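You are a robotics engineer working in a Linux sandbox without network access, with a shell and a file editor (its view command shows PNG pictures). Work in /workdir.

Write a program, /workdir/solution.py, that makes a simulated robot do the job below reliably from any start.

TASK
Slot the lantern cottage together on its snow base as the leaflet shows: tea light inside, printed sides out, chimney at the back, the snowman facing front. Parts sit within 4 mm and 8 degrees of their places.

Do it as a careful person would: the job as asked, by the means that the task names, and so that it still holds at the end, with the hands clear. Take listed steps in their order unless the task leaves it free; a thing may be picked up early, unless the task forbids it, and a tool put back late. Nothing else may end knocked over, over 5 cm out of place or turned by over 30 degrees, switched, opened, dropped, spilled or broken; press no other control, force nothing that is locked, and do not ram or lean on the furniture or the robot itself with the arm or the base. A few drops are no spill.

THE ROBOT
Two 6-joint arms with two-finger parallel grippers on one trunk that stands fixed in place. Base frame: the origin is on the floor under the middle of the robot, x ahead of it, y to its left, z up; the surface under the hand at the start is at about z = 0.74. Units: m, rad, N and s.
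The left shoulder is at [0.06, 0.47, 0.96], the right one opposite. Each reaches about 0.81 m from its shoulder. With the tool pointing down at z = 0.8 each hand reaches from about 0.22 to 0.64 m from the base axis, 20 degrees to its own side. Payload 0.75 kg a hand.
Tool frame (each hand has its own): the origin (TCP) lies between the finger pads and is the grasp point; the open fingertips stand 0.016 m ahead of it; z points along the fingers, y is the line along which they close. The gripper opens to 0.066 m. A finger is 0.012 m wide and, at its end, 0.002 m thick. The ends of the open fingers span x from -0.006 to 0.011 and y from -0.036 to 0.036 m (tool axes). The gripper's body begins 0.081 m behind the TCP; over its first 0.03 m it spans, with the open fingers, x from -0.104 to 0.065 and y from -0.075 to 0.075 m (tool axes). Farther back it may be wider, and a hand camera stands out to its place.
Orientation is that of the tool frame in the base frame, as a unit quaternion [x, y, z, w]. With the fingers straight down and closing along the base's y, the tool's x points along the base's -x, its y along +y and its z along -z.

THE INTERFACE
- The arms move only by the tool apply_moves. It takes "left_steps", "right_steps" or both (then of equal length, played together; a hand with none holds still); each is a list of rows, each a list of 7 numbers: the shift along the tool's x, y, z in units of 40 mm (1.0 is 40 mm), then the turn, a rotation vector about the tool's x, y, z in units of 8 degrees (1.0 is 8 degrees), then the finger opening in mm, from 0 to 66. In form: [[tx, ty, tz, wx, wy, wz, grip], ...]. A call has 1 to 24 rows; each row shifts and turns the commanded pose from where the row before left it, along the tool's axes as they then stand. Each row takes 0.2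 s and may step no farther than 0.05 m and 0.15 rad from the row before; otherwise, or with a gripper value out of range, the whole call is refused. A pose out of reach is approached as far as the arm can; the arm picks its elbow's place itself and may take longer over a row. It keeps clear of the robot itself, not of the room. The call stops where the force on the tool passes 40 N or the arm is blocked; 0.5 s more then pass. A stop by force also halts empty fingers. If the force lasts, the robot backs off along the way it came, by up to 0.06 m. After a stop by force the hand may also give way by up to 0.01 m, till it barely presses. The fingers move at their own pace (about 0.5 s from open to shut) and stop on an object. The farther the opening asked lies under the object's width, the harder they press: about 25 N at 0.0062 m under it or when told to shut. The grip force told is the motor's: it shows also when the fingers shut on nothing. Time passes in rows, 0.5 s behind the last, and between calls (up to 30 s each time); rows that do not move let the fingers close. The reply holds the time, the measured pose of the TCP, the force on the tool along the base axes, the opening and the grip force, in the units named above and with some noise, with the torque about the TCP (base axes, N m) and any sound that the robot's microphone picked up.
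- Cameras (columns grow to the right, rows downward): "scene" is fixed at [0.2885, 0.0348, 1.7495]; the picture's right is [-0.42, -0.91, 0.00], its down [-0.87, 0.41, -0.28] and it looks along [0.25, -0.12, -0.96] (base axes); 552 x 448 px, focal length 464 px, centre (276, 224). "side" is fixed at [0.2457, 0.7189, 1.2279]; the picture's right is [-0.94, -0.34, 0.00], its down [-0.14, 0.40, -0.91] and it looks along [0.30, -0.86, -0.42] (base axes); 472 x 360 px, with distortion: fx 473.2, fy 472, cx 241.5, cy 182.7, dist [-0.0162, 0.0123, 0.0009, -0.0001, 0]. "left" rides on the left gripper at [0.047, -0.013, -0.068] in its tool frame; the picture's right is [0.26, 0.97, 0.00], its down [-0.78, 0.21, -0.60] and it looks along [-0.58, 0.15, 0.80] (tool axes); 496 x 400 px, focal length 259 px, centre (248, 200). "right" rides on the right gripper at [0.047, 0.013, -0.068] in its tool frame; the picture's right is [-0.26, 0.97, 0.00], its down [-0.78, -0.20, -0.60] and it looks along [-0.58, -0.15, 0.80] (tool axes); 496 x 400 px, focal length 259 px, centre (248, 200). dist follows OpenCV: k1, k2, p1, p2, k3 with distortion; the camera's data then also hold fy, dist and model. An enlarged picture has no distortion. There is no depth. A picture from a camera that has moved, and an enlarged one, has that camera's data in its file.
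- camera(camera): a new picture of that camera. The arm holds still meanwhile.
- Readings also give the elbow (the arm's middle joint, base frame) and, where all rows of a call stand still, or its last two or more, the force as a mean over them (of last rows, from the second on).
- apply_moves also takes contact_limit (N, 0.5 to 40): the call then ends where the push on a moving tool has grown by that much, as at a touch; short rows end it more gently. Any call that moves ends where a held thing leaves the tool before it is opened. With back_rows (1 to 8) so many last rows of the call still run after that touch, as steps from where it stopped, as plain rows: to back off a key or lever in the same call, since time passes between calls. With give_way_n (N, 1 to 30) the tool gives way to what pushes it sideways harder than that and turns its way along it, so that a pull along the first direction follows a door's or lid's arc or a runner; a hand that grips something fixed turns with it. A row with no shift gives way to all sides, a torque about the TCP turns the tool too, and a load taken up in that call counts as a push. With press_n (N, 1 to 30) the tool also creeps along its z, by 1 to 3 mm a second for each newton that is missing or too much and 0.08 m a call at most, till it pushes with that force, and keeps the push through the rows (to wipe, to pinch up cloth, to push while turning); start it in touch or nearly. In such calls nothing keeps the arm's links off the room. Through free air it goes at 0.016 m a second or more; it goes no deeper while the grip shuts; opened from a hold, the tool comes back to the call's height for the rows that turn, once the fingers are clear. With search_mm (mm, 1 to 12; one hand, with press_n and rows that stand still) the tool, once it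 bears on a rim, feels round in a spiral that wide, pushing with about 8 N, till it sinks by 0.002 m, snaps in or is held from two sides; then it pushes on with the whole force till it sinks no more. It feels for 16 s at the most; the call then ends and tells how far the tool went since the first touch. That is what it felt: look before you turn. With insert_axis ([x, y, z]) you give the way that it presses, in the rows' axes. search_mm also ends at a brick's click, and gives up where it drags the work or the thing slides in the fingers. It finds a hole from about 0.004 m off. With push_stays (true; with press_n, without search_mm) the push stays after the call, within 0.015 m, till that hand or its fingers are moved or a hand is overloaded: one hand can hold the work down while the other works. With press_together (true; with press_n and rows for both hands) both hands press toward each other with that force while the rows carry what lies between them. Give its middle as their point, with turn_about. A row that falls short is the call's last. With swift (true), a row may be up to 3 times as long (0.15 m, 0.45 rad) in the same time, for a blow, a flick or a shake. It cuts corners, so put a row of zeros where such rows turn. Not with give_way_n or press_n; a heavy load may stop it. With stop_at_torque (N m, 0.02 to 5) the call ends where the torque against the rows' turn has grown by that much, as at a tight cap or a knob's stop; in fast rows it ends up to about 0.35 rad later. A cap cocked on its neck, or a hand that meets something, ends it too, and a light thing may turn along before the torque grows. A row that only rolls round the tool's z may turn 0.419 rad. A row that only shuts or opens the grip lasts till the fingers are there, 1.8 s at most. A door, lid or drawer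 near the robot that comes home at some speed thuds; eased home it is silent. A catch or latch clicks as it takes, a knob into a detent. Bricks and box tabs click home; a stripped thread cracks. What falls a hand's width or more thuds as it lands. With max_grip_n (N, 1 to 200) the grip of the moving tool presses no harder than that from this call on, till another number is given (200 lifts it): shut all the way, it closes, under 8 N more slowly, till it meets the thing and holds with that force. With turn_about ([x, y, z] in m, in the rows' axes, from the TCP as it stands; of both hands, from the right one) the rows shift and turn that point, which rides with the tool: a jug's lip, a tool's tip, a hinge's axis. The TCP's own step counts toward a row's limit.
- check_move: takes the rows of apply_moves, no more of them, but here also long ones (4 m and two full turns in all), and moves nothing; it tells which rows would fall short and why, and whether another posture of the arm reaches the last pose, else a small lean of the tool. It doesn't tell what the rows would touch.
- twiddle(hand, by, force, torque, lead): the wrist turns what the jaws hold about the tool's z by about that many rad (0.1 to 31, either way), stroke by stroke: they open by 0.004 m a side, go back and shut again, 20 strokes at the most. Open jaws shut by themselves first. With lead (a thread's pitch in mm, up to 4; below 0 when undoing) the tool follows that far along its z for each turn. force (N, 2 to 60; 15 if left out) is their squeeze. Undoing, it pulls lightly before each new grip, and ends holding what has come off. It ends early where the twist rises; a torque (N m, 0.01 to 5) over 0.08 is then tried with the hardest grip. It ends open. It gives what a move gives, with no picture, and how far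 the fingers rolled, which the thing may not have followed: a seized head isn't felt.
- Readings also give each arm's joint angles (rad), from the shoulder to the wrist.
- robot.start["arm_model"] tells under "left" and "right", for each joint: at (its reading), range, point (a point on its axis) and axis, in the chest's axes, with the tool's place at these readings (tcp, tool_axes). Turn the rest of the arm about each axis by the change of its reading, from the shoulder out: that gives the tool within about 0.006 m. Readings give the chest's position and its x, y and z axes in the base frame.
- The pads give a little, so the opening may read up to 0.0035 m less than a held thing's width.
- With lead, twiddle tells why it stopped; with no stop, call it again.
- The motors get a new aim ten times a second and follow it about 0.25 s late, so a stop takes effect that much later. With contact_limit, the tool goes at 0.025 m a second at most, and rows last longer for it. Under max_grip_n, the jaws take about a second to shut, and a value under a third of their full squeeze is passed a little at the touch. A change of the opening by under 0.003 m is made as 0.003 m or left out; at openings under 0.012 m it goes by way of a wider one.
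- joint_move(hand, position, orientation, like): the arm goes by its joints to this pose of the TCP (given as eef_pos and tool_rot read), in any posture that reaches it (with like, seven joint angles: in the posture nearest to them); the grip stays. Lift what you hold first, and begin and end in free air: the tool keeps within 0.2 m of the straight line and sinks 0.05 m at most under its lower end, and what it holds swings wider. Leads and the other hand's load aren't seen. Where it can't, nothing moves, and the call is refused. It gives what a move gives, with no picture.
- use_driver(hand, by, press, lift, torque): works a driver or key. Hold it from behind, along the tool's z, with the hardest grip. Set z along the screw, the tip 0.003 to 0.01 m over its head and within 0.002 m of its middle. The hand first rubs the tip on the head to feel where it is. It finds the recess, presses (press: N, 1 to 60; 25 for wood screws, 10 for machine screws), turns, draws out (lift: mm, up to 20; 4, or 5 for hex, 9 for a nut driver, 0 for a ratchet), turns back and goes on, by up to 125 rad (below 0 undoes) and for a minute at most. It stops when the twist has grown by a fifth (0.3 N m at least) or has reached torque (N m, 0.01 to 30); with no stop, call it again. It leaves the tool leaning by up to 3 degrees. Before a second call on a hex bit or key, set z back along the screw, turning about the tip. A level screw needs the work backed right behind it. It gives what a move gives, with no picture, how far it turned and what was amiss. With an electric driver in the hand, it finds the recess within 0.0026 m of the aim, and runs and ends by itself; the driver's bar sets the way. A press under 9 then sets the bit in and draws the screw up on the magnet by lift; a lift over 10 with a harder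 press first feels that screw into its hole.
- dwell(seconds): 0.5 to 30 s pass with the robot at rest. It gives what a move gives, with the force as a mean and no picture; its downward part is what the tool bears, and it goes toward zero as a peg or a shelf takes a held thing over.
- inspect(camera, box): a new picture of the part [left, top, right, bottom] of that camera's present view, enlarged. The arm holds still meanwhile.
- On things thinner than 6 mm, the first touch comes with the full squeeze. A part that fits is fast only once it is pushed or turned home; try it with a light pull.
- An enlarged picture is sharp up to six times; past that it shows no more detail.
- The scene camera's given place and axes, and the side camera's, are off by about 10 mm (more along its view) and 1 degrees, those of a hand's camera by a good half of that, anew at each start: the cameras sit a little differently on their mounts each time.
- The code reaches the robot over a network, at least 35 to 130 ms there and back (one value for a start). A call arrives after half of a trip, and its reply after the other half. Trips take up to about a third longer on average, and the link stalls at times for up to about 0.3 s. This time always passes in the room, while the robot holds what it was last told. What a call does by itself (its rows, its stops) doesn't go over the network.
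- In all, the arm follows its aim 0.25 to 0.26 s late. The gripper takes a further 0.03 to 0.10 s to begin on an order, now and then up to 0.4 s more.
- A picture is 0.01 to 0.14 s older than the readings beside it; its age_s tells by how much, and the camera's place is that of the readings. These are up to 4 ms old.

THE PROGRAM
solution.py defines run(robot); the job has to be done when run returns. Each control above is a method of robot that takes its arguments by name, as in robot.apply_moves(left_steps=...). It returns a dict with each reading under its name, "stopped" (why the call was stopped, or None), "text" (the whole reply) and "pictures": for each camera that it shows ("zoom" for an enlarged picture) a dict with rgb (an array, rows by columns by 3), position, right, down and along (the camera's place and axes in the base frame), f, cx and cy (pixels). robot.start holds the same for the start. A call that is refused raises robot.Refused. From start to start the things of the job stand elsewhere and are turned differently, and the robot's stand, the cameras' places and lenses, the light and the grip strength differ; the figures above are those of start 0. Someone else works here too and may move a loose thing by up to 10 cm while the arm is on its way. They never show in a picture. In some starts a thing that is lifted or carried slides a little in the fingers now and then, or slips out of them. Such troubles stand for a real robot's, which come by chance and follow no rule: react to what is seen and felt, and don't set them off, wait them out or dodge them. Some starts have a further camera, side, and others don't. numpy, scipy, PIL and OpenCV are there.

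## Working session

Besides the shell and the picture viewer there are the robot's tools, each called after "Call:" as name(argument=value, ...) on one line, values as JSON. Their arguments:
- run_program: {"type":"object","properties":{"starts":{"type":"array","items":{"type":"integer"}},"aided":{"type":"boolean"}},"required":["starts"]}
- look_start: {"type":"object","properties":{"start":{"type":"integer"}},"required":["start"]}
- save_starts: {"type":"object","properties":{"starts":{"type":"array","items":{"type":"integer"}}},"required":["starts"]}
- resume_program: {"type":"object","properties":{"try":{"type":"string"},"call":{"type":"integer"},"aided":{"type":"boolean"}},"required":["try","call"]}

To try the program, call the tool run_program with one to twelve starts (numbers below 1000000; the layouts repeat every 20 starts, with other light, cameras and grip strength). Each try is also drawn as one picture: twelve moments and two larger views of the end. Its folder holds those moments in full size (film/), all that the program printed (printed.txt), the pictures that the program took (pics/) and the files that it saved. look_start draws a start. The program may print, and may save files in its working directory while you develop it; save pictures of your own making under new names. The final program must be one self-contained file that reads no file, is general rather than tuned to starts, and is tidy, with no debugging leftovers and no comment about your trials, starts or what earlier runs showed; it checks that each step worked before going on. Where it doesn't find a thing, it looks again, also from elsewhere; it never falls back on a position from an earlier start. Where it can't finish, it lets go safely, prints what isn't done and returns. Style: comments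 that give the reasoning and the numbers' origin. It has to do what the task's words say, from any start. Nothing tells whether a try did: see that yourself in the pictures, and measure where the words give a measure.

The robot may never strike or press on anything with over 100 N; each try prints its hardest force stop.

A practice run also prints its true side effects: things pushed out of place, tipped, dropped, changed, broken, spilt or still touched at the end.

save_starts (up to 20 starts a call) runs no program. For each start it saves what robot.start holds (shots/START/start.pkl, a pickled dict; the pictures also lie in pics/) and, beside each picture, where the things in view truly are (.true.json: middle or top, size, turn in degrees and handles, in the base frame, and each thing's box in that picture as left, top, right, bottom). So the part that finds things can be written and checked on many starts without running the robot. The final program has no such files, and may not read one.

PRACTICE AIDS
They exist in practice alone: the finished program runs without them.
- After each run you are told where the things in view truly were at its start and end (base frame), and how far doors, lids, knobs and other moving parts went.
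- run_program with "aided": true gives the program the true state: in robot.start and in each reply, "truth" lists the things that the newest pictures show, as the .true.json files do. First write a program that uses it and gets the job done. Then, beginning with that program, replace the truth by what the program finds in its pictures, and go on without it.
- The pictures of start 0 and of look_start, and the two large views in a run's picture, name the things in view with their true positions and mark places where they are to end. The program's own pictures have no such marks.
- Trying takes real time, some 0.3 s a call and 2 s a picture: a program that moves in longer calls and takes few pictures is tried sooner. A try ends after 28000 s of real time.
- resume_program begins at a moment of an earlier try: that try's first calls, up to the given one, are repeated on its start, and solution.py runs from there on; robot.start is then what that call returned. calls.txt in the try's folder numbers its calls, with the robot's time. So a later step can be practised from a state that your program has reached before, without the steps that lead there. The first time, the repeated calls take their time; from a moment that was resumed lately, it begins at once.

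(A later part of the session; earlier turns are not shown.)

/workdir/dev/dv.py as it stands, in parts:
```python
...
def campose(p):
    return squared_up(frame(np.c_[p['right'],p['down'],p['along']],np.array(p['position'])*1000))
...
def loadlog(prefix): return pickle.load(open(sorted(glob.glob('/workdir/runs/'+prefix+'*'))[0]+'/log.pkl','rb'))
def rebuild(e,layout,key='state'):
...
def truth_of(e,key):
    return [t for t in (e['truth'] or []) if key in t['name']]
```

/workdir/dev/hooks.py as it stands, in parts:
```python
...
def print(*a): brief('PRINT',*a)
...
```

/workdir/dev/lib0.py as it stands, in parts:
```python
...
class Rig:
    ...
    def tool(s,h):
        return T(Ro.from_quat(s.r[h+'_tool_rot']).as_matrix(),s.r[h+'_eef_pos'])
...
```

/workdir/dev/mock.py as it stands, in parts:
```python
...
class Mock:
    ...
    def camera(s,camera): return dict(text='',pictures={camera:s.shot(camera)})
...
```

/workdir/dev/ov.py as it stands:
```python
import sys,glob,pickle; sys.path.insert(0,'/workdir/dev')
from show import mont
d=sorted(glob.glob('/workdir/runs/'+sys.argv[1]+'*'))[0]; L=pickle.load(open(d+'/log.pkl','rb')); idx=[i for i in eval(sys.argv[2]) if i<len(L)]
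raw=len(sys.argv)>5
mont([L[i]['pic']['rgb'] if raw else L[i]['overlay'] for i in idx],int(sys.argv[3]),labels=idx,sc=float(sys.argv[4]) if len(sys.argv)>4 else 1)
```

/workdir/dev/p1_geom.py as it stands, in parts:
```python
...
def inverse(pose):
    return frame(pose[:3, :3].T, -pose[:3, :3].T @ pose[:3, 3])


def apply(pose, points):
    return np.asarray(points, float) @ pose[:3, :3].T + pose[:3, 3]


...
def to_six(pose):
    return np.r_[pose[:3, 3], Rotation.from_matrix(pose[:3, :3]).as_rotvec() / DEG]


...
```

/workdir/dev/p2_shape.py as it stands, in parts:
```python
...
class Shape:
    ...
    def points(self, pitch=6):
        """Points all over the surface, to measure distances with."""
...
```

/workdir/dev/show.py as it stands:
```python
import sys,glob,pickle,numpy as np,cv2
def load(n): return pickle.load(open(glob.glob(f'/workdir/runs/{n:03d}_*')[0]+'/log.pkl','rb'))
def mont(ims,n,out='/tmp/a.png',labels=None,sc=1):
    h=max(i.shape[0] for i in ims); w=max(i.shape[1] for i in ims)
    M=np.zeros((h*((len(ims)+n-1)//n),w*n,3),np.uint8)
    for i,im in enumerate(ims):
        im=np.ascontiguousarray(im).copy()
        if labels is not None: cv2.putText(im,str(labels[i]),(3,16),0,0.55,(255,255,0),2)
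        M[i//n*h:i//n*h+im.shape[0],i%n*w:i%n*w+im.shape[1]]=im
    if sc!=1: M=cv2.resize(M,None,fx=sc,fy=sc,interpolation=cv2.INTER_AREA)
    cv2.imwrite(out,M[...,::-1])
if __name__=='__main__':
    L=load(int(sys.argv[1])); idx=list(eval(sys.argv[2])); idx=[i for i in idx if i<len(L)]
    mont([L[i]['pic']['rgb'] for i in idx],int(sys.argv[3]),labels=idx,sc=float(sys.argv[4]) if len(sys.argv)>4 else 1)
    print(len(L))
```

```bash
cd /workdir; grep -A40 -E "^ +#170 " runs/027_start18/trace.txt | cut -c1-170; python3 - <<'EOF'
exec(open('/workdir/dev/dv.py').read())
L=loadlog('027_start0'); e=L[-1]; print(to_six(e['home']), to_six(e['after']['reck']['board']))
import json,glob
for f in sorted(glob.glob('/workdir/runs/027_start0/pics/*right.json'))[-1:]:
    d=json.load(open(f)); print(f,d)
    cam=campose(d); sc,arm,pic=rebuild(e,0); tool=cam@inverse(arm.camera.pose); W=apply(tool,arm.wrist.shape.points()); print(tool[:3,3],W[W[:,1].argmin()])
EOF
python3 dev/ov.py 027_start18 "[171,172,173,175,179,180,181,182]" 4 0.7
```

```text
  #170 c546 l z1.0 ok 0.90/240 dh [ 0.6 -0.1 -0.1 -0.   0.   0. ] | roof 0.93/91 [ 0.   0.  -0.2  0.   0.1 -0. ]
  #171 c548 l z1.0 ok 0.88/230 dh [ 0.1  0.  -0.1  0.  -0.  -0. ] | roof 0.94/91 [ 0.1  0.  -0.1 -0.  -0.2 -0. ]
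  settle c554 False [-2.  -0.8 -4.9] [-1.6  0.9 -4.8] [-0.5  1.1 -4.8] [ 0.6  1.5 -5.1] [-0.1  1.7 -5. ] [ 0.4  1.8 -5. ]
  sink c555 6.0 -> [26.2 -1.9 77. ] F [-8.   8.7 23.9]
  #172 c557 l z1.0 ok 0.91/233 dh [ 0.3  0.  -0.   0.  -0.  -0. ] | roof 0.49/36 [ 3.7 -0.1 -0.9 -0.  -2.9  0. ]
  settle c563 False [ 2.3  1.9 -3.6] [-0.4  1.4 -3.4] [-0.7  1.8 -3.2] [-1.2  1.8 -3.3] [-0.5  2.2 -3.3] [ 0.   2.2 -3.3]
  sink c564 4.3 -> [27.1 -1.6 75.8] F [-5.9  6.1 19.4]
  #173 c566 l z1.0 ok 0.90/241 dh [ 0.1  0.  -0.  -0.  -0.1  0. ] | roof 0.98/46 [ 4.5  0.   2.4  0.  -5.7  0. ]
  settle c572 False [ 3.3  3.9 -7.2] [-1.6  3.7 -6.7] [-0.6  3.4 -6.4] [ 0.4  3.3 -6.2] [ 2.5  2.8 -6.2] [-1.2  2.9 -6.3]
  sink c573 7.3 -> [30.  -1.4 78.4] F [-7.9  7.3 22.6]
  #174 c575 l z1.0 ok 0.98/279 dh [ 0.1 -0.1  0.1 -0.  -0.1  0. ] | roof 0.95/42 [-5.6  0.1  0.4  0.   6.3 -0. ]
  settle c577 True [ 1.7 -0.1 -0.6] [-0.1 -0.1 -0.4]
let_go c577 t995 err [-2.8  1.  -4.3 -0.7 -5.   0.4]
  set_grip c578 l 15 -> 14.8
  #175 c580 l z1.0 ok 0.95/308 dh [ 0.1 -0.   0.3  0.  -0.  -0. ] | roof 0.48/29 [-0.2 -0.3  0.  -0.  -0.7 -0.2]
  sits c580 roof True [ 0.5 -0.3 -0.   0.   0.7  0.3]
grasp c580 t998 chimney lean 0
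  travel c582 l to [-105.7   12.    74.5] err [-1.5  0.   4.6 -0.3 -0.6 -0.2] t1008
  #176 c583 l z1.0 ok 0.95/189 dh [ 0.   0.3 -0.1 -0.  -0.2 -0. ] | chimney 1.00/29 [-0.2 -0.1 -0.   0.  -0.   0.7]
  set_grip c585 l 0 -> 14.8
  #177 c587 l z1.0 ok 0.98/177 dh [-0.  -0.1  0.2 -0.  -0.1 -0. ] | chimney 0.95/39 [ 0.   0.   0.6  0.8 -0.   0. ]
seat c587 t1014 chimney [ 48.2   0.1 128.9]
  travel c589 l to [ 49.4   0.1 173.7] err [ 2.2 -0.7 -0.3 -0.3  0.1 -0.3] t1024
  #178 c590 l z1.0 ok 0.81/287 dh [-0.3  0.2 -0.1 -0.1 -0.2 -0.1] | chimney 0.69/27 [-0.  -0.   0.1  0.3 -0.  -0. ]
  #179 c592 l z2.5 FAIL 0.45/99 dh [0. 0. 0. 0. 0. 0.]
*** regfail 179
  #180 c593 l z1.0 ok 0.82/281 dh [ 0.1 -0.  -0.1  0.  -0.  -0. ] | chimney 0.68/25 [-0.  -0.1 -0.  -0.2 -0.  -0. ]
  settle c597 True [ 1.7 -1.1  1.3] [-0.9 -0.2 -1. ] [-1.1  0.5 -1.6] [-0.6 -0.3 -0.6]
  sink c598 8.6 -> [ 49.9   0.2 128.6] F [-5.1  4.7  4.4]
  #181 c600 l z2.5 FAIL 0.41/92 dh [0. 0. 0. 0. 0. 0.]
*** regfail 181
  #182 c601 l z1.0 ok 0.85/282 dh [-0.1 -0.  -0.1  0.1 -0.1 -0. ] | chimney 0.69/25 [-0.  0.  0.  0. -0. -0.]
  settle c606 True [ 1.6 -0.2  1.3] [-0.2 -0.7 -0.1] [-1.6  0.8 -2.5] [-1.1  0.  -1.5] [0.3 0.  0.1]
  sink c607 7.9 -> [ 49.5   0.9 128.4] F [-7.9  8.4  4.3]
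  #183 c609 l z2.5 FAIL 0.42/92 dh [0. 0. 0. 0. 0. 0.]
*** regfail 183
  #184 c610 l z1.0 ok 0.84/290 dh [ 0.   0.1  0.   0.1 -0.  -0. ] | chimney 0.67/24 [-0. -0. -0. -0. -0. -0.]
  settle c613 True [ 0.6 -0.5  0.7] [ 0.8 -0.7 -1.2] [-0.2 -0.3  1.3]
  sink c614 6.7 -> [ 50.9   0.2 129. ] F [-7.5  9.   1.5]
  #185 c616 l z2.5 FAIL 0.42/95 dh [0. 0. 0. 0. 0. 0.]
*** regfail 185
[580.35 -36.24 753.66  -0.04   0.08   2.02] [ 467.36 -233.85  747.63    0.12    0.22    1.15]
/workdir/runs/027_start0/pics/401_right.json {'position': [0.3987, -0.468, 1.0083], 'right': [0.9949, -0.0282, -0.0964], 'down': [0.0098, -0.9283, 0.3717], 'along': [-0.1001, -0.3707, -0.9233], 'f': 259.2, 'cx': 248.0, 'cy': 200.0, 'age_s': 0.072}
[ 384.95 -497.74  932.3 ] [ 387.47 -637.78 1041.04]
```

View /tmp/a.png

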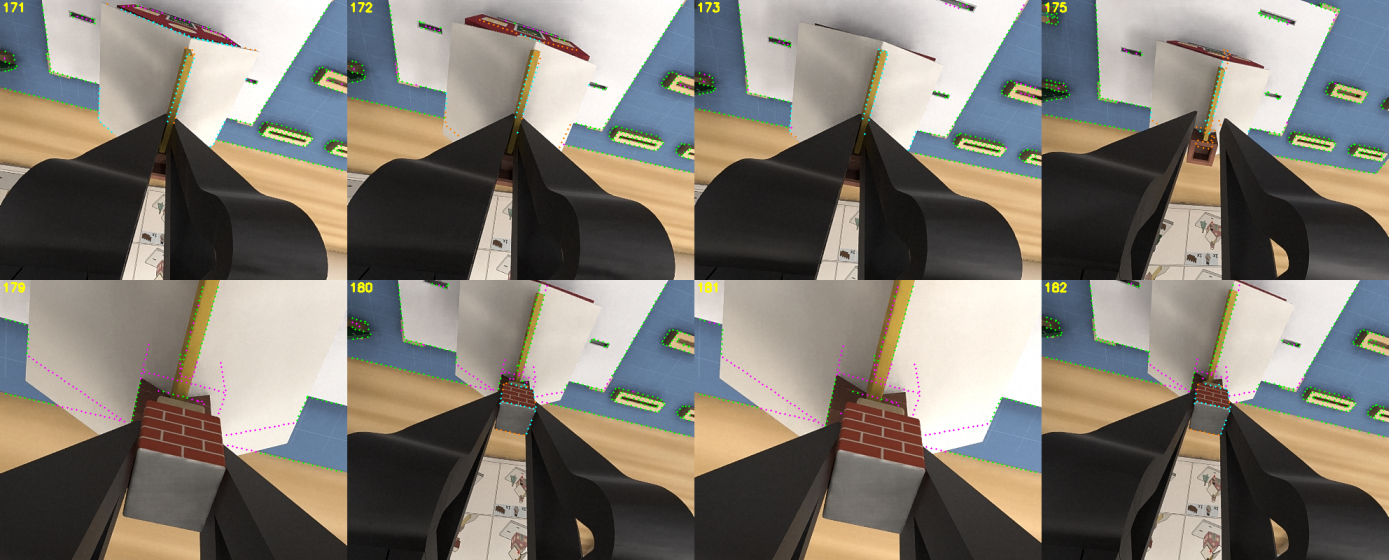

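```bash
cd /workdir; python3 - <<'EOF'
exec(open('/workdir/dev/dv.py').read())
L=loadlog('027_start18'); last=None
for i,e in enumerate(L[:200]):
    T=sorted(truth_of(e,'side wall'),key=lambda t:t['centre'][1])
    s=' | '.join(f"{np.rint(np.array(t['centre'])*1000).astype(int)} y{t['yaw']:.0f} t{t['tilt']}" for t in T)
    if s!=last and len(T)==2 and i>36: print(i,s)
    last=s
for i in range(166,176):
    print(i,[(t['name'][:5],np.round(np.array(t['centre'])*1000,1).tolist(),t['yaw'],t['tilt']) for t in L[i]['truth'] if t['name'][:5] in('snowy','door ','back ')], to_six(L[i]['after']['arms']['left']['hand']@L[i]['after']['parts']['roof'][0]) if 168<i<175 else '')
print(L[170]['truth'][0])
EOF
grep -B26 -E "^ +#170 " runs/027_start18/trace.txt | cut -c1-150;  python3 dev/ov.py 027_start18 "[166,167,168,169,170,171]" 3 0.9 raw
```

```text
37 [435  60 790] y1 t0 | [405 385 788] y-89 t0
39 [435  60 790] y1 t0 | [402 385 818] y-89 t1
40 [435  60 790] y1 t0 | [439 144 863] y-178 t2
41 [435  60 790] y1 t0 | [435 141 805] y-179 t0
43 [435  60 790] y1 t0 | [434 140 790] y-179 t0
49 [435  59 790] y1 t0 | [434 140 790] y-179 t0
86 [435  59 790] y1 t0 | [434 137 791] y-179 t5
114 [434  60 790] y1 t0 | [432 139 816] y-179 t4
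115 [434  60 790] y1 t0 | [436 141 865] y-179 t0
116 [434  60 790] y1 t0 | [434 142 804] y-179 t0
117 [434  60 790] y1 t0 | [433 141 790] y-179 t0
172 [435  60 790] y1 t0 | [433 140 790] y-179 t0
173 [433  59 792] y1 t2 | [432 140 792] y-179 t2
174 [433  59 791] y1 t1 | [433 140 791] y-179 t1
175 [435  59 790] y1 t0 | [433 140 790] y-179 t0
181 [435  59 790] y1 t0 | [434 140 790] y-179 t0
166 [('back ', [465.0, 101.0, 809.0], 91.0, 0), ('door ', [402.0, 100.0, 809.0], -89.0, 0), ('snowy', [312.0, 288.0, 780.0], -179.0, 0)] 
167 [('back ', [465.0, 101.0, 809.0], 91.0, 0), ('door ', [402.0, 100.0, 809.0], -89.0, 0), ('snowy', [312.0, 288.0, 780.0], -179.0, 0)] 
168 [('back ', [465.0, 101.0, 809.0], 91.0, 0), ('door ', [402.0, 100.0, 809.0], -89.0, 0), ('snowy', [312.0, 288.0, 780.0], -179.0, 0)] 
169 [('back ', [465.0, 101.0, 809.0], 91.0, 0), ('door ', [402.0, 100.0, 809.0], -89.0, 0), ('snowy', [309.0, 289.0, 809.0], 180.0, 0)] [-96.84 190.9   29.59  -0.36   0.05 -91.1 ]
170 [('back ', [466.0, 101.0, 809.0], 91.0, 1), ('door ', [402.0, 100.0, 809.0], -89.0, 0), ('snowy', [440.0, 103.0, 862.0], -89.0, 0)] [31.1   3.63 83.06  0.29 -0.09  0.64]
171 [('back ', [466.0, 101.0, 809.0], 91.0, 1), ('door ', [402.0, 100.0, 809.0], -89.0, 0), ('snowy', [439.0, 103.0, 862.0], -88.0, 1)] [31.28  2.81 82.51 -0.38 -0.98  0.73]
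172 [('back ', [465.0, 100.0, 809.0], 91.0, 0), ('door ', [402.0, 99.0, 809.0], -89.0, 0), ('snowy', [439.0, 99.0, 857.0], -89.0, 11)] [29.89 -1.02 76.22 -0.17 -3.43 -0.18]
173 [('back ', [462.0, 100.0, 808.0], 91.0, 3), ('door ', [398.0, 99.0, 809.0], -89.0, 5), ('snowy', [433.0, 97.0, 859.0], -90.0, 8)] [26.53 -2.47 79.93  0.05 -5.97 -0.49]
174 [('back ', [463.0, 100.0, 809.0], 90.0, 2), ('door ', [401.0, 100.0, 809.0], -89.0, 2), ('snowy', [429.0, 99.0, 853.0], -90.0, 7)] [17.29  0.01 74.02  0.33  6.36 -0.47]
175 [('back ', [470.0, 100.0, 809.0], 91.0, 5), ('door ', [403.0, 100.0, 809.0], -89.0, 1), ('snowy', [443.0, 100.0, 849.0], -89.0, 0)] 
{'name': 'back gable', 'centre': [0.466, 0.101, 0.809], 'size': [0.084, 0.003, 0.105], 'yaw': 91.0, 'tilt': 1, 'foot_top_z': [0.756, 0.861]}
  travel c526 l to [-12.    0.1 142.1] err [-1.1  1.2 -2.   0.3  0.2 -0.4] t923
  #164 c527 l z1.0 ok 0.76/354 dh [-0.2 -0.2 -0.8 -0.1  0.1 -0.1] | door gable 0.67/24 [-0.1  0.1 -0.  -0.   0.3  0. ]
  set_grip c529 l 0 -> 1.8
let_go c530 t929 err [ 0.6  0.7 -1.1  0.2  0.3  0.1]
  set_grip c532 l 15 -> 14.8
  #165 c534 l z1.0 ok 0.76/333 dh [-0.  -0.1  0.3 -0.   0.1  0. ] | door gable 0.74/26 [0.1 0.  0.1 0.2 0.4 0. ]
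  sits c534 door gable True [-0.5  0.2 -0.1 -0.2 -0.4 -0. ]
review c534 t933 
  travel c535 l to [  7.6  98.8 208.3] err [ 1.1  0.7  4.9 -0.1 -0.2  0.1] t936
  #166 c536 l z1.0 ok 0.85/309 dh [ 0.6  0.6  0.3  0.   0.1 -0.2]
  #167 c537 l z2.4 | door gable 0.90/44 [ 0.2 -0.1  0.2  0.2  0.   0.1]
  sits c537 door gable True [-0.7  0.5 -0.3 -0.4 -0.4 -0.1]
  # | back gable 0.78/70 [ 0.1 -0.3  0.4 -0.  -0.  -0. ]
  sits c537 back gable True [-0.8 -0.5 -0.6 -0.  -0.5 -0. ]
  # | right wall 0.98/41 [ 0.1 -0.1  0.1  0.  -0.1 -0.1]
  sits c537 right wall True [-0.3 -0.4 -0.3 -0.9 -0.6  0.1]
  # | left wall 0.49/42 [-0.1  0.   0.1 -0.   0.1 -0. ]
  sits c537 left wall True [-0.3  0.3 -0.4  1.  -0.3 -0.1]
  review c537 True
grasp c537 t936 roof lean 0
  travel c538 l to [-93.5 188.7 109. ] err [-0.7 -2.6  3.5 -0.8 -0.5 -0.1] t941
  #168 c539 l z1.0 ok 0.88/362 dh [-0.1 -1.   0.2 -0.3 -0.   0.1] | roof 0.91/133 [-0.1  0.3  0.2 -0.1 -0.  -0. ]
  set_grip c541 l 0 -> 1.8
  #169 c543 l z1.0 ok 0.89/178 dh [-0.4 -0.7 -0.4 -0.  -0.1  0.1] | roof 0.97/117 [-0.8  0.1  0.3  0.  -0.   0.1]
seat c543 t948 roof [25.2  0.5 68.5]
  travel c545 l to [ 27.2   0.4 148.7] err [ 6.3  2.9 -2.4  0.2 -0.1  0.7] t956
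  #170 c546 l z1.0 ok 0.90/240 dh [ 0.6 -0.1 -0.1 -0.   0.   0. ] | roof 0.93/91 [ 0.   0.  -0.2  0.   0.1 -0. ]
```

View /tmp/a.png

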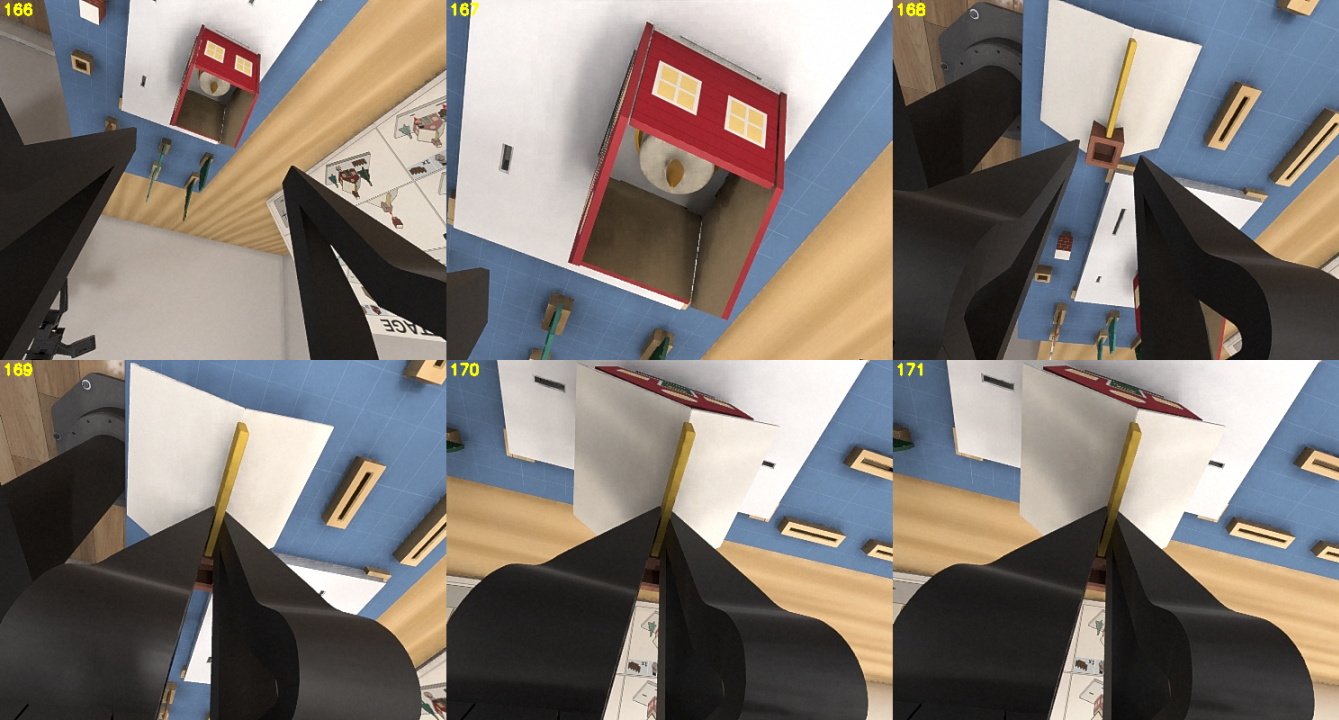

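```bash
cd /workdir; ls; ls dev runs; wc -l dev/p*.py; cat dev/mk.sh
```

```text
bak
dev
pics
runs
shots
solution.py
start0
dev:
P.pkl
P2.pkl
P3.pkl
dv.py
e1.py
e2.py
e3.py
e4.py
e5.py
ed.py
hooks.py
lib0.py
mk.sh
mock.py
mont.py
old_p3.py
ov.py
p1_geom.py
p2_shape.py
p3_model.py
p4_vision.py
p5_link.py
p6_arm.py
p7_scene.py
p8_skills.py
p9_job.py
plot.py
pm.py
reg.py
show.py
tru.py
x1.py
x2.py
x3.py

runs:
002_start1
003_start0
004_start0
005_start0
006_start1
007_start1
008_start1
009_start1
010_start2
011_start0
011_start1
012_start1
013_start1
014_start1
015_start1
016_start1
017_start1
018_start1
019_start1
020_start1
021_start11
021_start16
021_start17
021_start18
021_start2
021_start7
022_start13
022_start2
023_start13
023_start2
024_start13
024_start2
025_start13
025_start2
026_start13
026_start2
027_start0
027_start11
027_start18
027_start2
mock0_
mock11_
mock13_
mock16_
mock18_
mock2_
mock7_
    65 dev/p1_geom.py
    80 dev/p2_shape.py
   136 dev/p3_model.py
   328 dev/p4_vision.py
    44 dev/p5_link.py
   298 dev/p6_arm.py
   381 dev/p7_scene.py
   338 dev/p8_skills.py
   207 dev/p9_job.py
    13 dev/plot.py
   113 dev/pm.py
  2003 total
#!/bin/bash
cd /workdir; cat dev/p[1-8]_*.py ${1:-dev/p9_job.py} dev/hooks.py > solution.py; python3 -c "import solution"
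```

```bash
cd /workdir; cat dev/p1_*.py dev/p2_*.py dev/p3_*.py
```

```text
import itertools

import cv2
import numpy as np
from scipy.spatial import cKDTree
from scipy.spatial.transform import Rotation

# ---------------------------------------------------------------------------------------------
# Poses. Lengths are in mm throughout; metres appear only where the robot is read.
# ---------------------------------------------------------------------------------------------

X_AXIS, Y_AXIS, Z_AXIS = np.eye(3)
DEG = np.pi / 180


def unit(v):
    v = np.asarray(v, float)
    return v / np.linalg.norm(v)


def frame(rot=np.eye(3), at=(0, 0, 0)):
    pose = np.eye(4)
    pose[:3, :3], pose[:3, 3] = rot, at
    return pose


def shift(x=0.0, y=0.0, z=0.0):
    return frame(at=(x, y, z))


def turn(axis, degrees):
    return frame(Rotation.from_rotvec(unit(axis) * degrees * DEG).as_matrix())


def inverse(pose):
    return frame(pose[:3, :3].T, -pose[:3, :3].T @ pose[:3, 3])


def apply(pose, points):
    return np.asarray(points, float) @ pose[:3, :3].T + pose[:3, 3]


def to_pose(six):
    """A pose from a shift (mm) and a rotation vector (degrees)."""
    return frame(Rotation.from_rotvec(np.asarray(six[3:], float) * DEG).as_matrix(), six[:3])


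def to_six(pose):
    return np.r_[pose[:3, 3], Rotation.from_matrix(pose[:3, :3]).as_rotvec() / DEG]


def squared_up(pose):
    """The nearest pose whose axes are exactly at right angles; readings come rounded."""
    u, _, vt = np.linalg.svd(pose[:3, :3])
    return frame(u @ vt, pose[:3, 3])


def heading(v):
    return np.arctan2(v[1], v[0]) / DEG


def wrap(degrees, period=360):
    return (degrees + period / 2) % period - period / 2


# ---------------------------------------------------------------------------------------------
# Solids made of flat coloured faces.
# ---------------------------------------------------------------------------------------------

class Shape:
    """Faces are loops that run anticlockwise as seen from outside; further loops are holes."""

    def __init__(self):
        self.loops, self.colours, self.normals, self.offsets = [], [], [], []
        self._edges = self._points = None

    def face(self, loop, colour, holes=()):
        loop = np.asarray(loop, float)
        normal = np.cross(loop, np.roll(loop, -1, 0)).sum(0)
        if np.linalg.norm(normal) > 1e-6:
            self.loops.append([loop] + [np.asarray(h, float) for h in holes])
            self.colours.append(colour)
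            self.normals.append(unit(normal))
            self.offsets.append(unit(normal) @ loop.mean(0))
        return self

    def band(self, low, high, colour):
        """The faces between two loops with equally many corners."""
        for i in range(len(low)):
            self.face([low[i - 1], low[i], high[i], high[i - 1]], colour)
        return self

    def prism(self, low, high, colour, top=None, bottom=None, holes=()):
        self.band(low, high, colour).face(high, top or colour, holes)
        return self.face(low[::-1], bottom or colour)

    def add(self, other, pose=np.eye(4)):
        for loops, colour in zip(other.loops, other.colours):
            self.face(apply(pose, loops[0]), colour, [apply(pose, h) for h in loops[1:]])
        return self

    def edges(self):
        """Every edge once, as an array of end point pairs."""
        if self._edges is None:
            found = {}
            for loop in (loop for loops in self.loops for loop in loops):
                for a, b in zip(loop, np.roll(loop, 1, 0)):
                    found[tuple(sorted([tuple(a.round(2)), tuple(b.round(2))]))] = (a, b)
            self._edges = np.array(list(found.values()))
        return self._edges

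    def points(self, pitch=6):
        """Points all over the surface, to measure distances with."""
        if self._points is None:
            found = []
            for loop in (loops[0] for loops in self.loops):
                middle = loop.mean(0)
                for a, b in zip(loop - middle, np.roll(loop, 1, 0) - middle):
                    along, out = (np.linspace(0, 1, int(d / pitch) + 2) for d in np.linalg.norm([b - a, a], axis=1))
                    found.append((middle + out[:, None, None] * (a + along[:, None] * (b - a))).reshape(-1, 3))
            found = np.concatenate(found)
            self._points = found[np.unique(np.rint(found / (0.7 * pitch)), axis=0, return_index=True)[1]]
        return self._points


def rect(dx, dy, z, x=0.0, y=0.0):
    return np.array([[x + i * dx / 2, y + j * dy / 2, z] for i, j in ((-1, -1), (1, -1), (1, 1), (-1, 1))])


def circle(radius, z, x=0.0, y=0.0, corners=24):
    a = np.arange(corners) * 2 * np.pi / corners
    return np.c_[x + radius * np.cos(a), y + radius * np.sin(a), np.full(corners, z)]


def block(dx, dy, z0, z1, colour, x=0.0, y=0.0, **more):
    return Shape().prism(rect(dx, dy, z0, x, y), rect(dx, dy, z1, x, y), colour, **more)


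def sink_slot(shape, dx, dy, top, floor, rim, inside, x=0.0, y=0.0):
    """Adds the faces of a slot with a 1 mm chamfer and returns its mouth."""
    mouth, throat, foot = rect(dx + 2, dy + 2, top, x, y), rect(dx, dy, top - 1, x, y), rect(dx, dy, floor, x, y)
    shape.band(mouth, throat, rim).band(throat, foot, inside).face(foot, inside)
    return mouth


# ---------------------------------------------------------------------------------------------
# The kit. Sizes and colours are measured from close pictures, places follow the leaflet's plan.
# The board's frame has its origin on the board's top under the middle of the snow base; x runs
# to the back and y to the left. Where the board and the loose things lie is found by looking.
# ---------------------------------------------------------------------------------------------

WHITE, BLUE, GOLD, TAN = (210, 210, 212), (81, 104, 135), (210, 162, 68), (166, 142, 110)
WOOD, DARK, BLACK, SHADE = (175, 145, 108), (100, 100, 102), (55, 54, 53), (85, 67, 48)
RED, GREEN, TEAL, BROWN = (165, 45, 56), (39, 82, 56), (70, 150, 145), (148, 104, 65)
CREAM, FLAME, STAR, CLAY = (221, 221, 214), (255, 195, 90), (235, 188, 70), (170, 115, 92)
BRICK, HARDBOARD, GREY, PALE = (146, 80, 59), (150, 115, 80), (150, 158, 178), (235, 232, 232)

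TABLE_Z, RACK_TOP, BASE_TOP = -10.0, 13.0, 14.5
BOARD_LOW, BOARD_HIGH = np.array([-160.0, -340.0]), np.array([120.0, 340.0])
TAB, SLOT_WIDTH, SLOT_PLAY = 9.0, 3.6, 0.7  # a tab's height; a slot's width and its extra length
RING_X, SOCKET_X, SOCKET_TOP, PEG = 25.0, 24.0, 60.0, 9.5
CHIMNEY_RACK = (-125.0, -70.0)

# For each plate: its rack (x, y) and the width of what stands in the rack's slot.
RACKS = {"door gable": (80, 180, 56), "back gable": (80, 285, 44), "right wall": (0, 190, 36),
         "left wall": (0, 285, 36), "tall fir foot": (80, -185, 20), "short fir foot": (0, -185, 20),
         "tall fir top": (80, -280, 54), "short fir top": (0, -280, 46), "snowman": (-90, -280, 16),
         "fence": (-90, -190, 40)}

# The base's slots (x, y) and the turn that brings the print, which faces front in the rack, outside.
SLOTS = {"door gable": (-6.5, 0, 0), "back gable": (56.5, 0, 180), "right wall": (25, -40.5, 90),
         "left wall": (25, 40.5, -90), "tall fir foot": (25, 88, 0), "short fir foot": (15, -88, 0),
         "snowman": (-52, -55, 0), "fence": (-55, 60, 0)}

# Half of each plate's outline (y, z) from its shoulder up. A fir's foot has its slit at the top,
# and its top has it at the bottom.
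GABLE, WALL = [(42, 0), (42, 61), (0, 96)], [(29, 0), (29, 60)]
OUTLINES = {
    "door gable": GABLE, "back gable": GABLE, "right wall": WALL, "left wall": WALL,
    "tall fir foot": [(27, 0), (27, 9.5), (17.3, 31), (21.6, 31), (11.4, 55), (2.8, 55), (1.8, 54), (1.8, 28)],
    "short fir foot": [(23, 0), (23, 7), (14.5, 24.4), (18.4, 24.4), (9.8, 43), (2.8, 43), (1.8, 42), (1.8, 21.6)],
    "tall fir top": [(1.8, 29.5), (1.8, 1), (2.8, 0), (27, 0), (27, 10.3), (17.3, 32), (21.6, 32), (10.8, 57.4),
                     (14.6, 57.4), (3.2, 78.8)],
    "short fir top": [(1.8, 23.5), (1.8, 1), (2.8, 0), (23, 0), (23, 8.7), (14.9, 25.4), (18.4, 25.4), (9.4, 45.4),
                      (12.6, 45.4), (3.2, 58.8)],
    "snowman": [(11.2, 0), (11.2, 1), (13.9, 4.8), (15.1, 10.9), (13.8, 17.2), (7.8, 24.2), (10.1, 30.9),
                (9.4, 35.3), (7.6, 37.5), (7.6, 49)],
    "fence": [(32, 0), (32, 27), (28, 31), (24, 27), (24, 22), (18, 22), (18, 27), (14, 31), (10, 27), (10, 22),
              (4, 22), (4, 27), (0, 31)]}
STAR_OUTLINE = [(9.1, 0), (6.5, 7.1), (10.1, 12.2), (3.8, 13.1), (0, 18.2)]


def slab(half, x0, x1, rim, front=None, back=None):
    """A mirrored outline (y, z), drawn out along x."""
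    outline = np.array(list(half) + [(-y, z) for y, z in half[::-1] if y], float)
    low, high = (np.c_[np.full(len(outline), x), outline] for x in (x0, x1))
    return Shape().prism(low, high, rim, top=back, bottom=front)


def plate_shape(name):
    """A 3 mm plate. Its origin is the middle of its shoulder, and its print faces -x."""
    outline, tab = OUTLINES[name], RACKS[name][2] / 2
    colour = GREEN if "tall" in name else TEAL if "short" in name else {"snowman": PALE, "fence": BROWN}.get(name, RED)
    if name in SLOTS:
        return slab([(tab, -TAB), (tab, 0)] + outline, -1.5, 1.5, colour, back=colour if "fir" in name else TAN)
    star = slab(STAR_OUTLINE, -1.5, 1.5, colour, STAR, STAR)
    return slab(outline, -1.5, 1.5, colour).add(star, shift(z=outline[-1][1]))


def holder(size, hole, z0, z1, floor, colour, x, y):
    """A block with a chamfered hole."""
    shape = Shape()
    mouth = sink_slot(shape, *hole, z1, floor, colour, SHADE, x, y)
    return shape.prism(rect(*size, z0, x, y), rect(*size, z1, x, y), colour, holes=[mouth])


def board_shape():
    shape = block(*(BOARD_HIGH - BOARD_LOW), TABLE_Z, 0, HARDBOARD, *(BOARD_HIGH + BOARD_LOW) / 2, top=BLUE)
    for i, j in ((-1, -1), (-1, 1), (1, -1), (1, 1)):  # the corner blocks that hold the base
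        shape.add(block(4.2, 22.4, 0, 8.2, TAN, i * 78.1, j * 116))
        shape.add(block(18.2, 4.2, 0, 8.2, TAN, i * 66.9, j * 125.1))
    for x, y, width in RACKS.values():
        shape.add(holder((15.6, width + 13.7), (SLOT_WIDTH, width + SLOT_PLAY), 0, RACK_TOP, 3, TAN, x, y))
    return shape.add(holder((19.8, 19.8), (11.8, 11.8), 0, RACK_TOP, 3, TAN, *CHIMNEY_RACK))


def base_shape():
    shape, mouths = Shape(), []
    for name, (x, y, yaw) in SLOTS.items():
        size = (SLOT_WIDTH, RACKS[name][2] + SLOT_PLAY)[::-1 if yaw % 180 else 1]
        mouths.append(sink_slot(shape, *size, BASE_TOP, BASE_TOP - 10, (200, 200, 203), DARK, x, y))
    shape.prism(rect(150, 244, 0), rect(150, 244, BASE_TOP), GREY, top=WHITE, holes=mouths)
    ring = [circle(r, BASE_TOP + z, RING_X) for r, z in ((22.4, 0), (22.4, 4), (19.5, 4), (19, 3.5), (19, 0))]
    for outer, inner in zip(ring, ring[1:]):
        shape.band(outer, inner, GOLD)
    return shape


def roof_shape():
    """Its origin lies midway between the eaves, and its ridge runs along x, to the chimney's socket."""
    shape = slab([(0, 41.9), (50, 0), (50, 4.2), (0, 45.8)], -40, 40, WHITE)
    shape.add(block(49, 3, 43, 59.7, GOLD, -11.5))
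    return shape.add(holder((19.8, 19.8), (11.8, 11.8), 34, SOCKET_TOP, SOCKET_TOP - 11, CLAY, SOCKET_X, 0))


def tea_light_shape():
    shape = Shape().prism(circle(18, 0), circle(18, 17), CREAM)
    flame = [circle(r, z, corners=8) for r, z in ((2.3, 17), (4.3, 22), (3.2, 27), (0.4, 33))]
    for low, high in zip(flame, flame[1:]):
        shape.band(low, high, FLAME)
    return shape


def chimney_shape():
    """Its origin is where the peg leaves the body."""
    return block(16, 16, 0, 29 - PEG, BRICK, top=WHITE, bottom=(175, 175, 177)).add(block(11, 11, -PEG, 0, TAN))


# The gripper, in the tool's frame. A finger is given by its sections: z, the range of x, how far
# its inner face recedes on the -x side, and its thickness.
FINGERTIP = 16.0
FINGER = [(16, -5, 5, 0, 1.6), (-14, -15.8, 10.6, 3, 15.4), (-30, -21, 15, 4.5, 23), (-40, -25, 21, 5.5, 26),
          (-62, -32, 21, 7.7, 26)]


def finger_shape(sign, sections):
    loops = [np.array([[x0, sign * y, z], [x1, sign * y / 6, z], [x1, sign * t, z], [x0, sign * t, z]])[::sign]
             for z, x0, x1, y, t in sections]
    shape = Shape().face(loops[0], BLACK).face(loops[-1][::-1], BLACK)
    for high, low in zip(loops, loops[1:]):
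        for i in range(4):  # its sides are twisted, so each is made of two triangles
            shape.face([low[i - 1], low[i], high[i]], BLACK).face([low[i - 1], high[i], high[i - 1]], BLACK)
    return shape


def wrist_shape():
    """The finger rail, the housing on one side of it and the camera on the other."""
    shape = block(60, 150, -125, -81, BLACK, -5).add(block(104, 64, -140, -81, BLACK, -52))
    return shape.add(block(40, 64, -110, -56, BLACK, 45))
```

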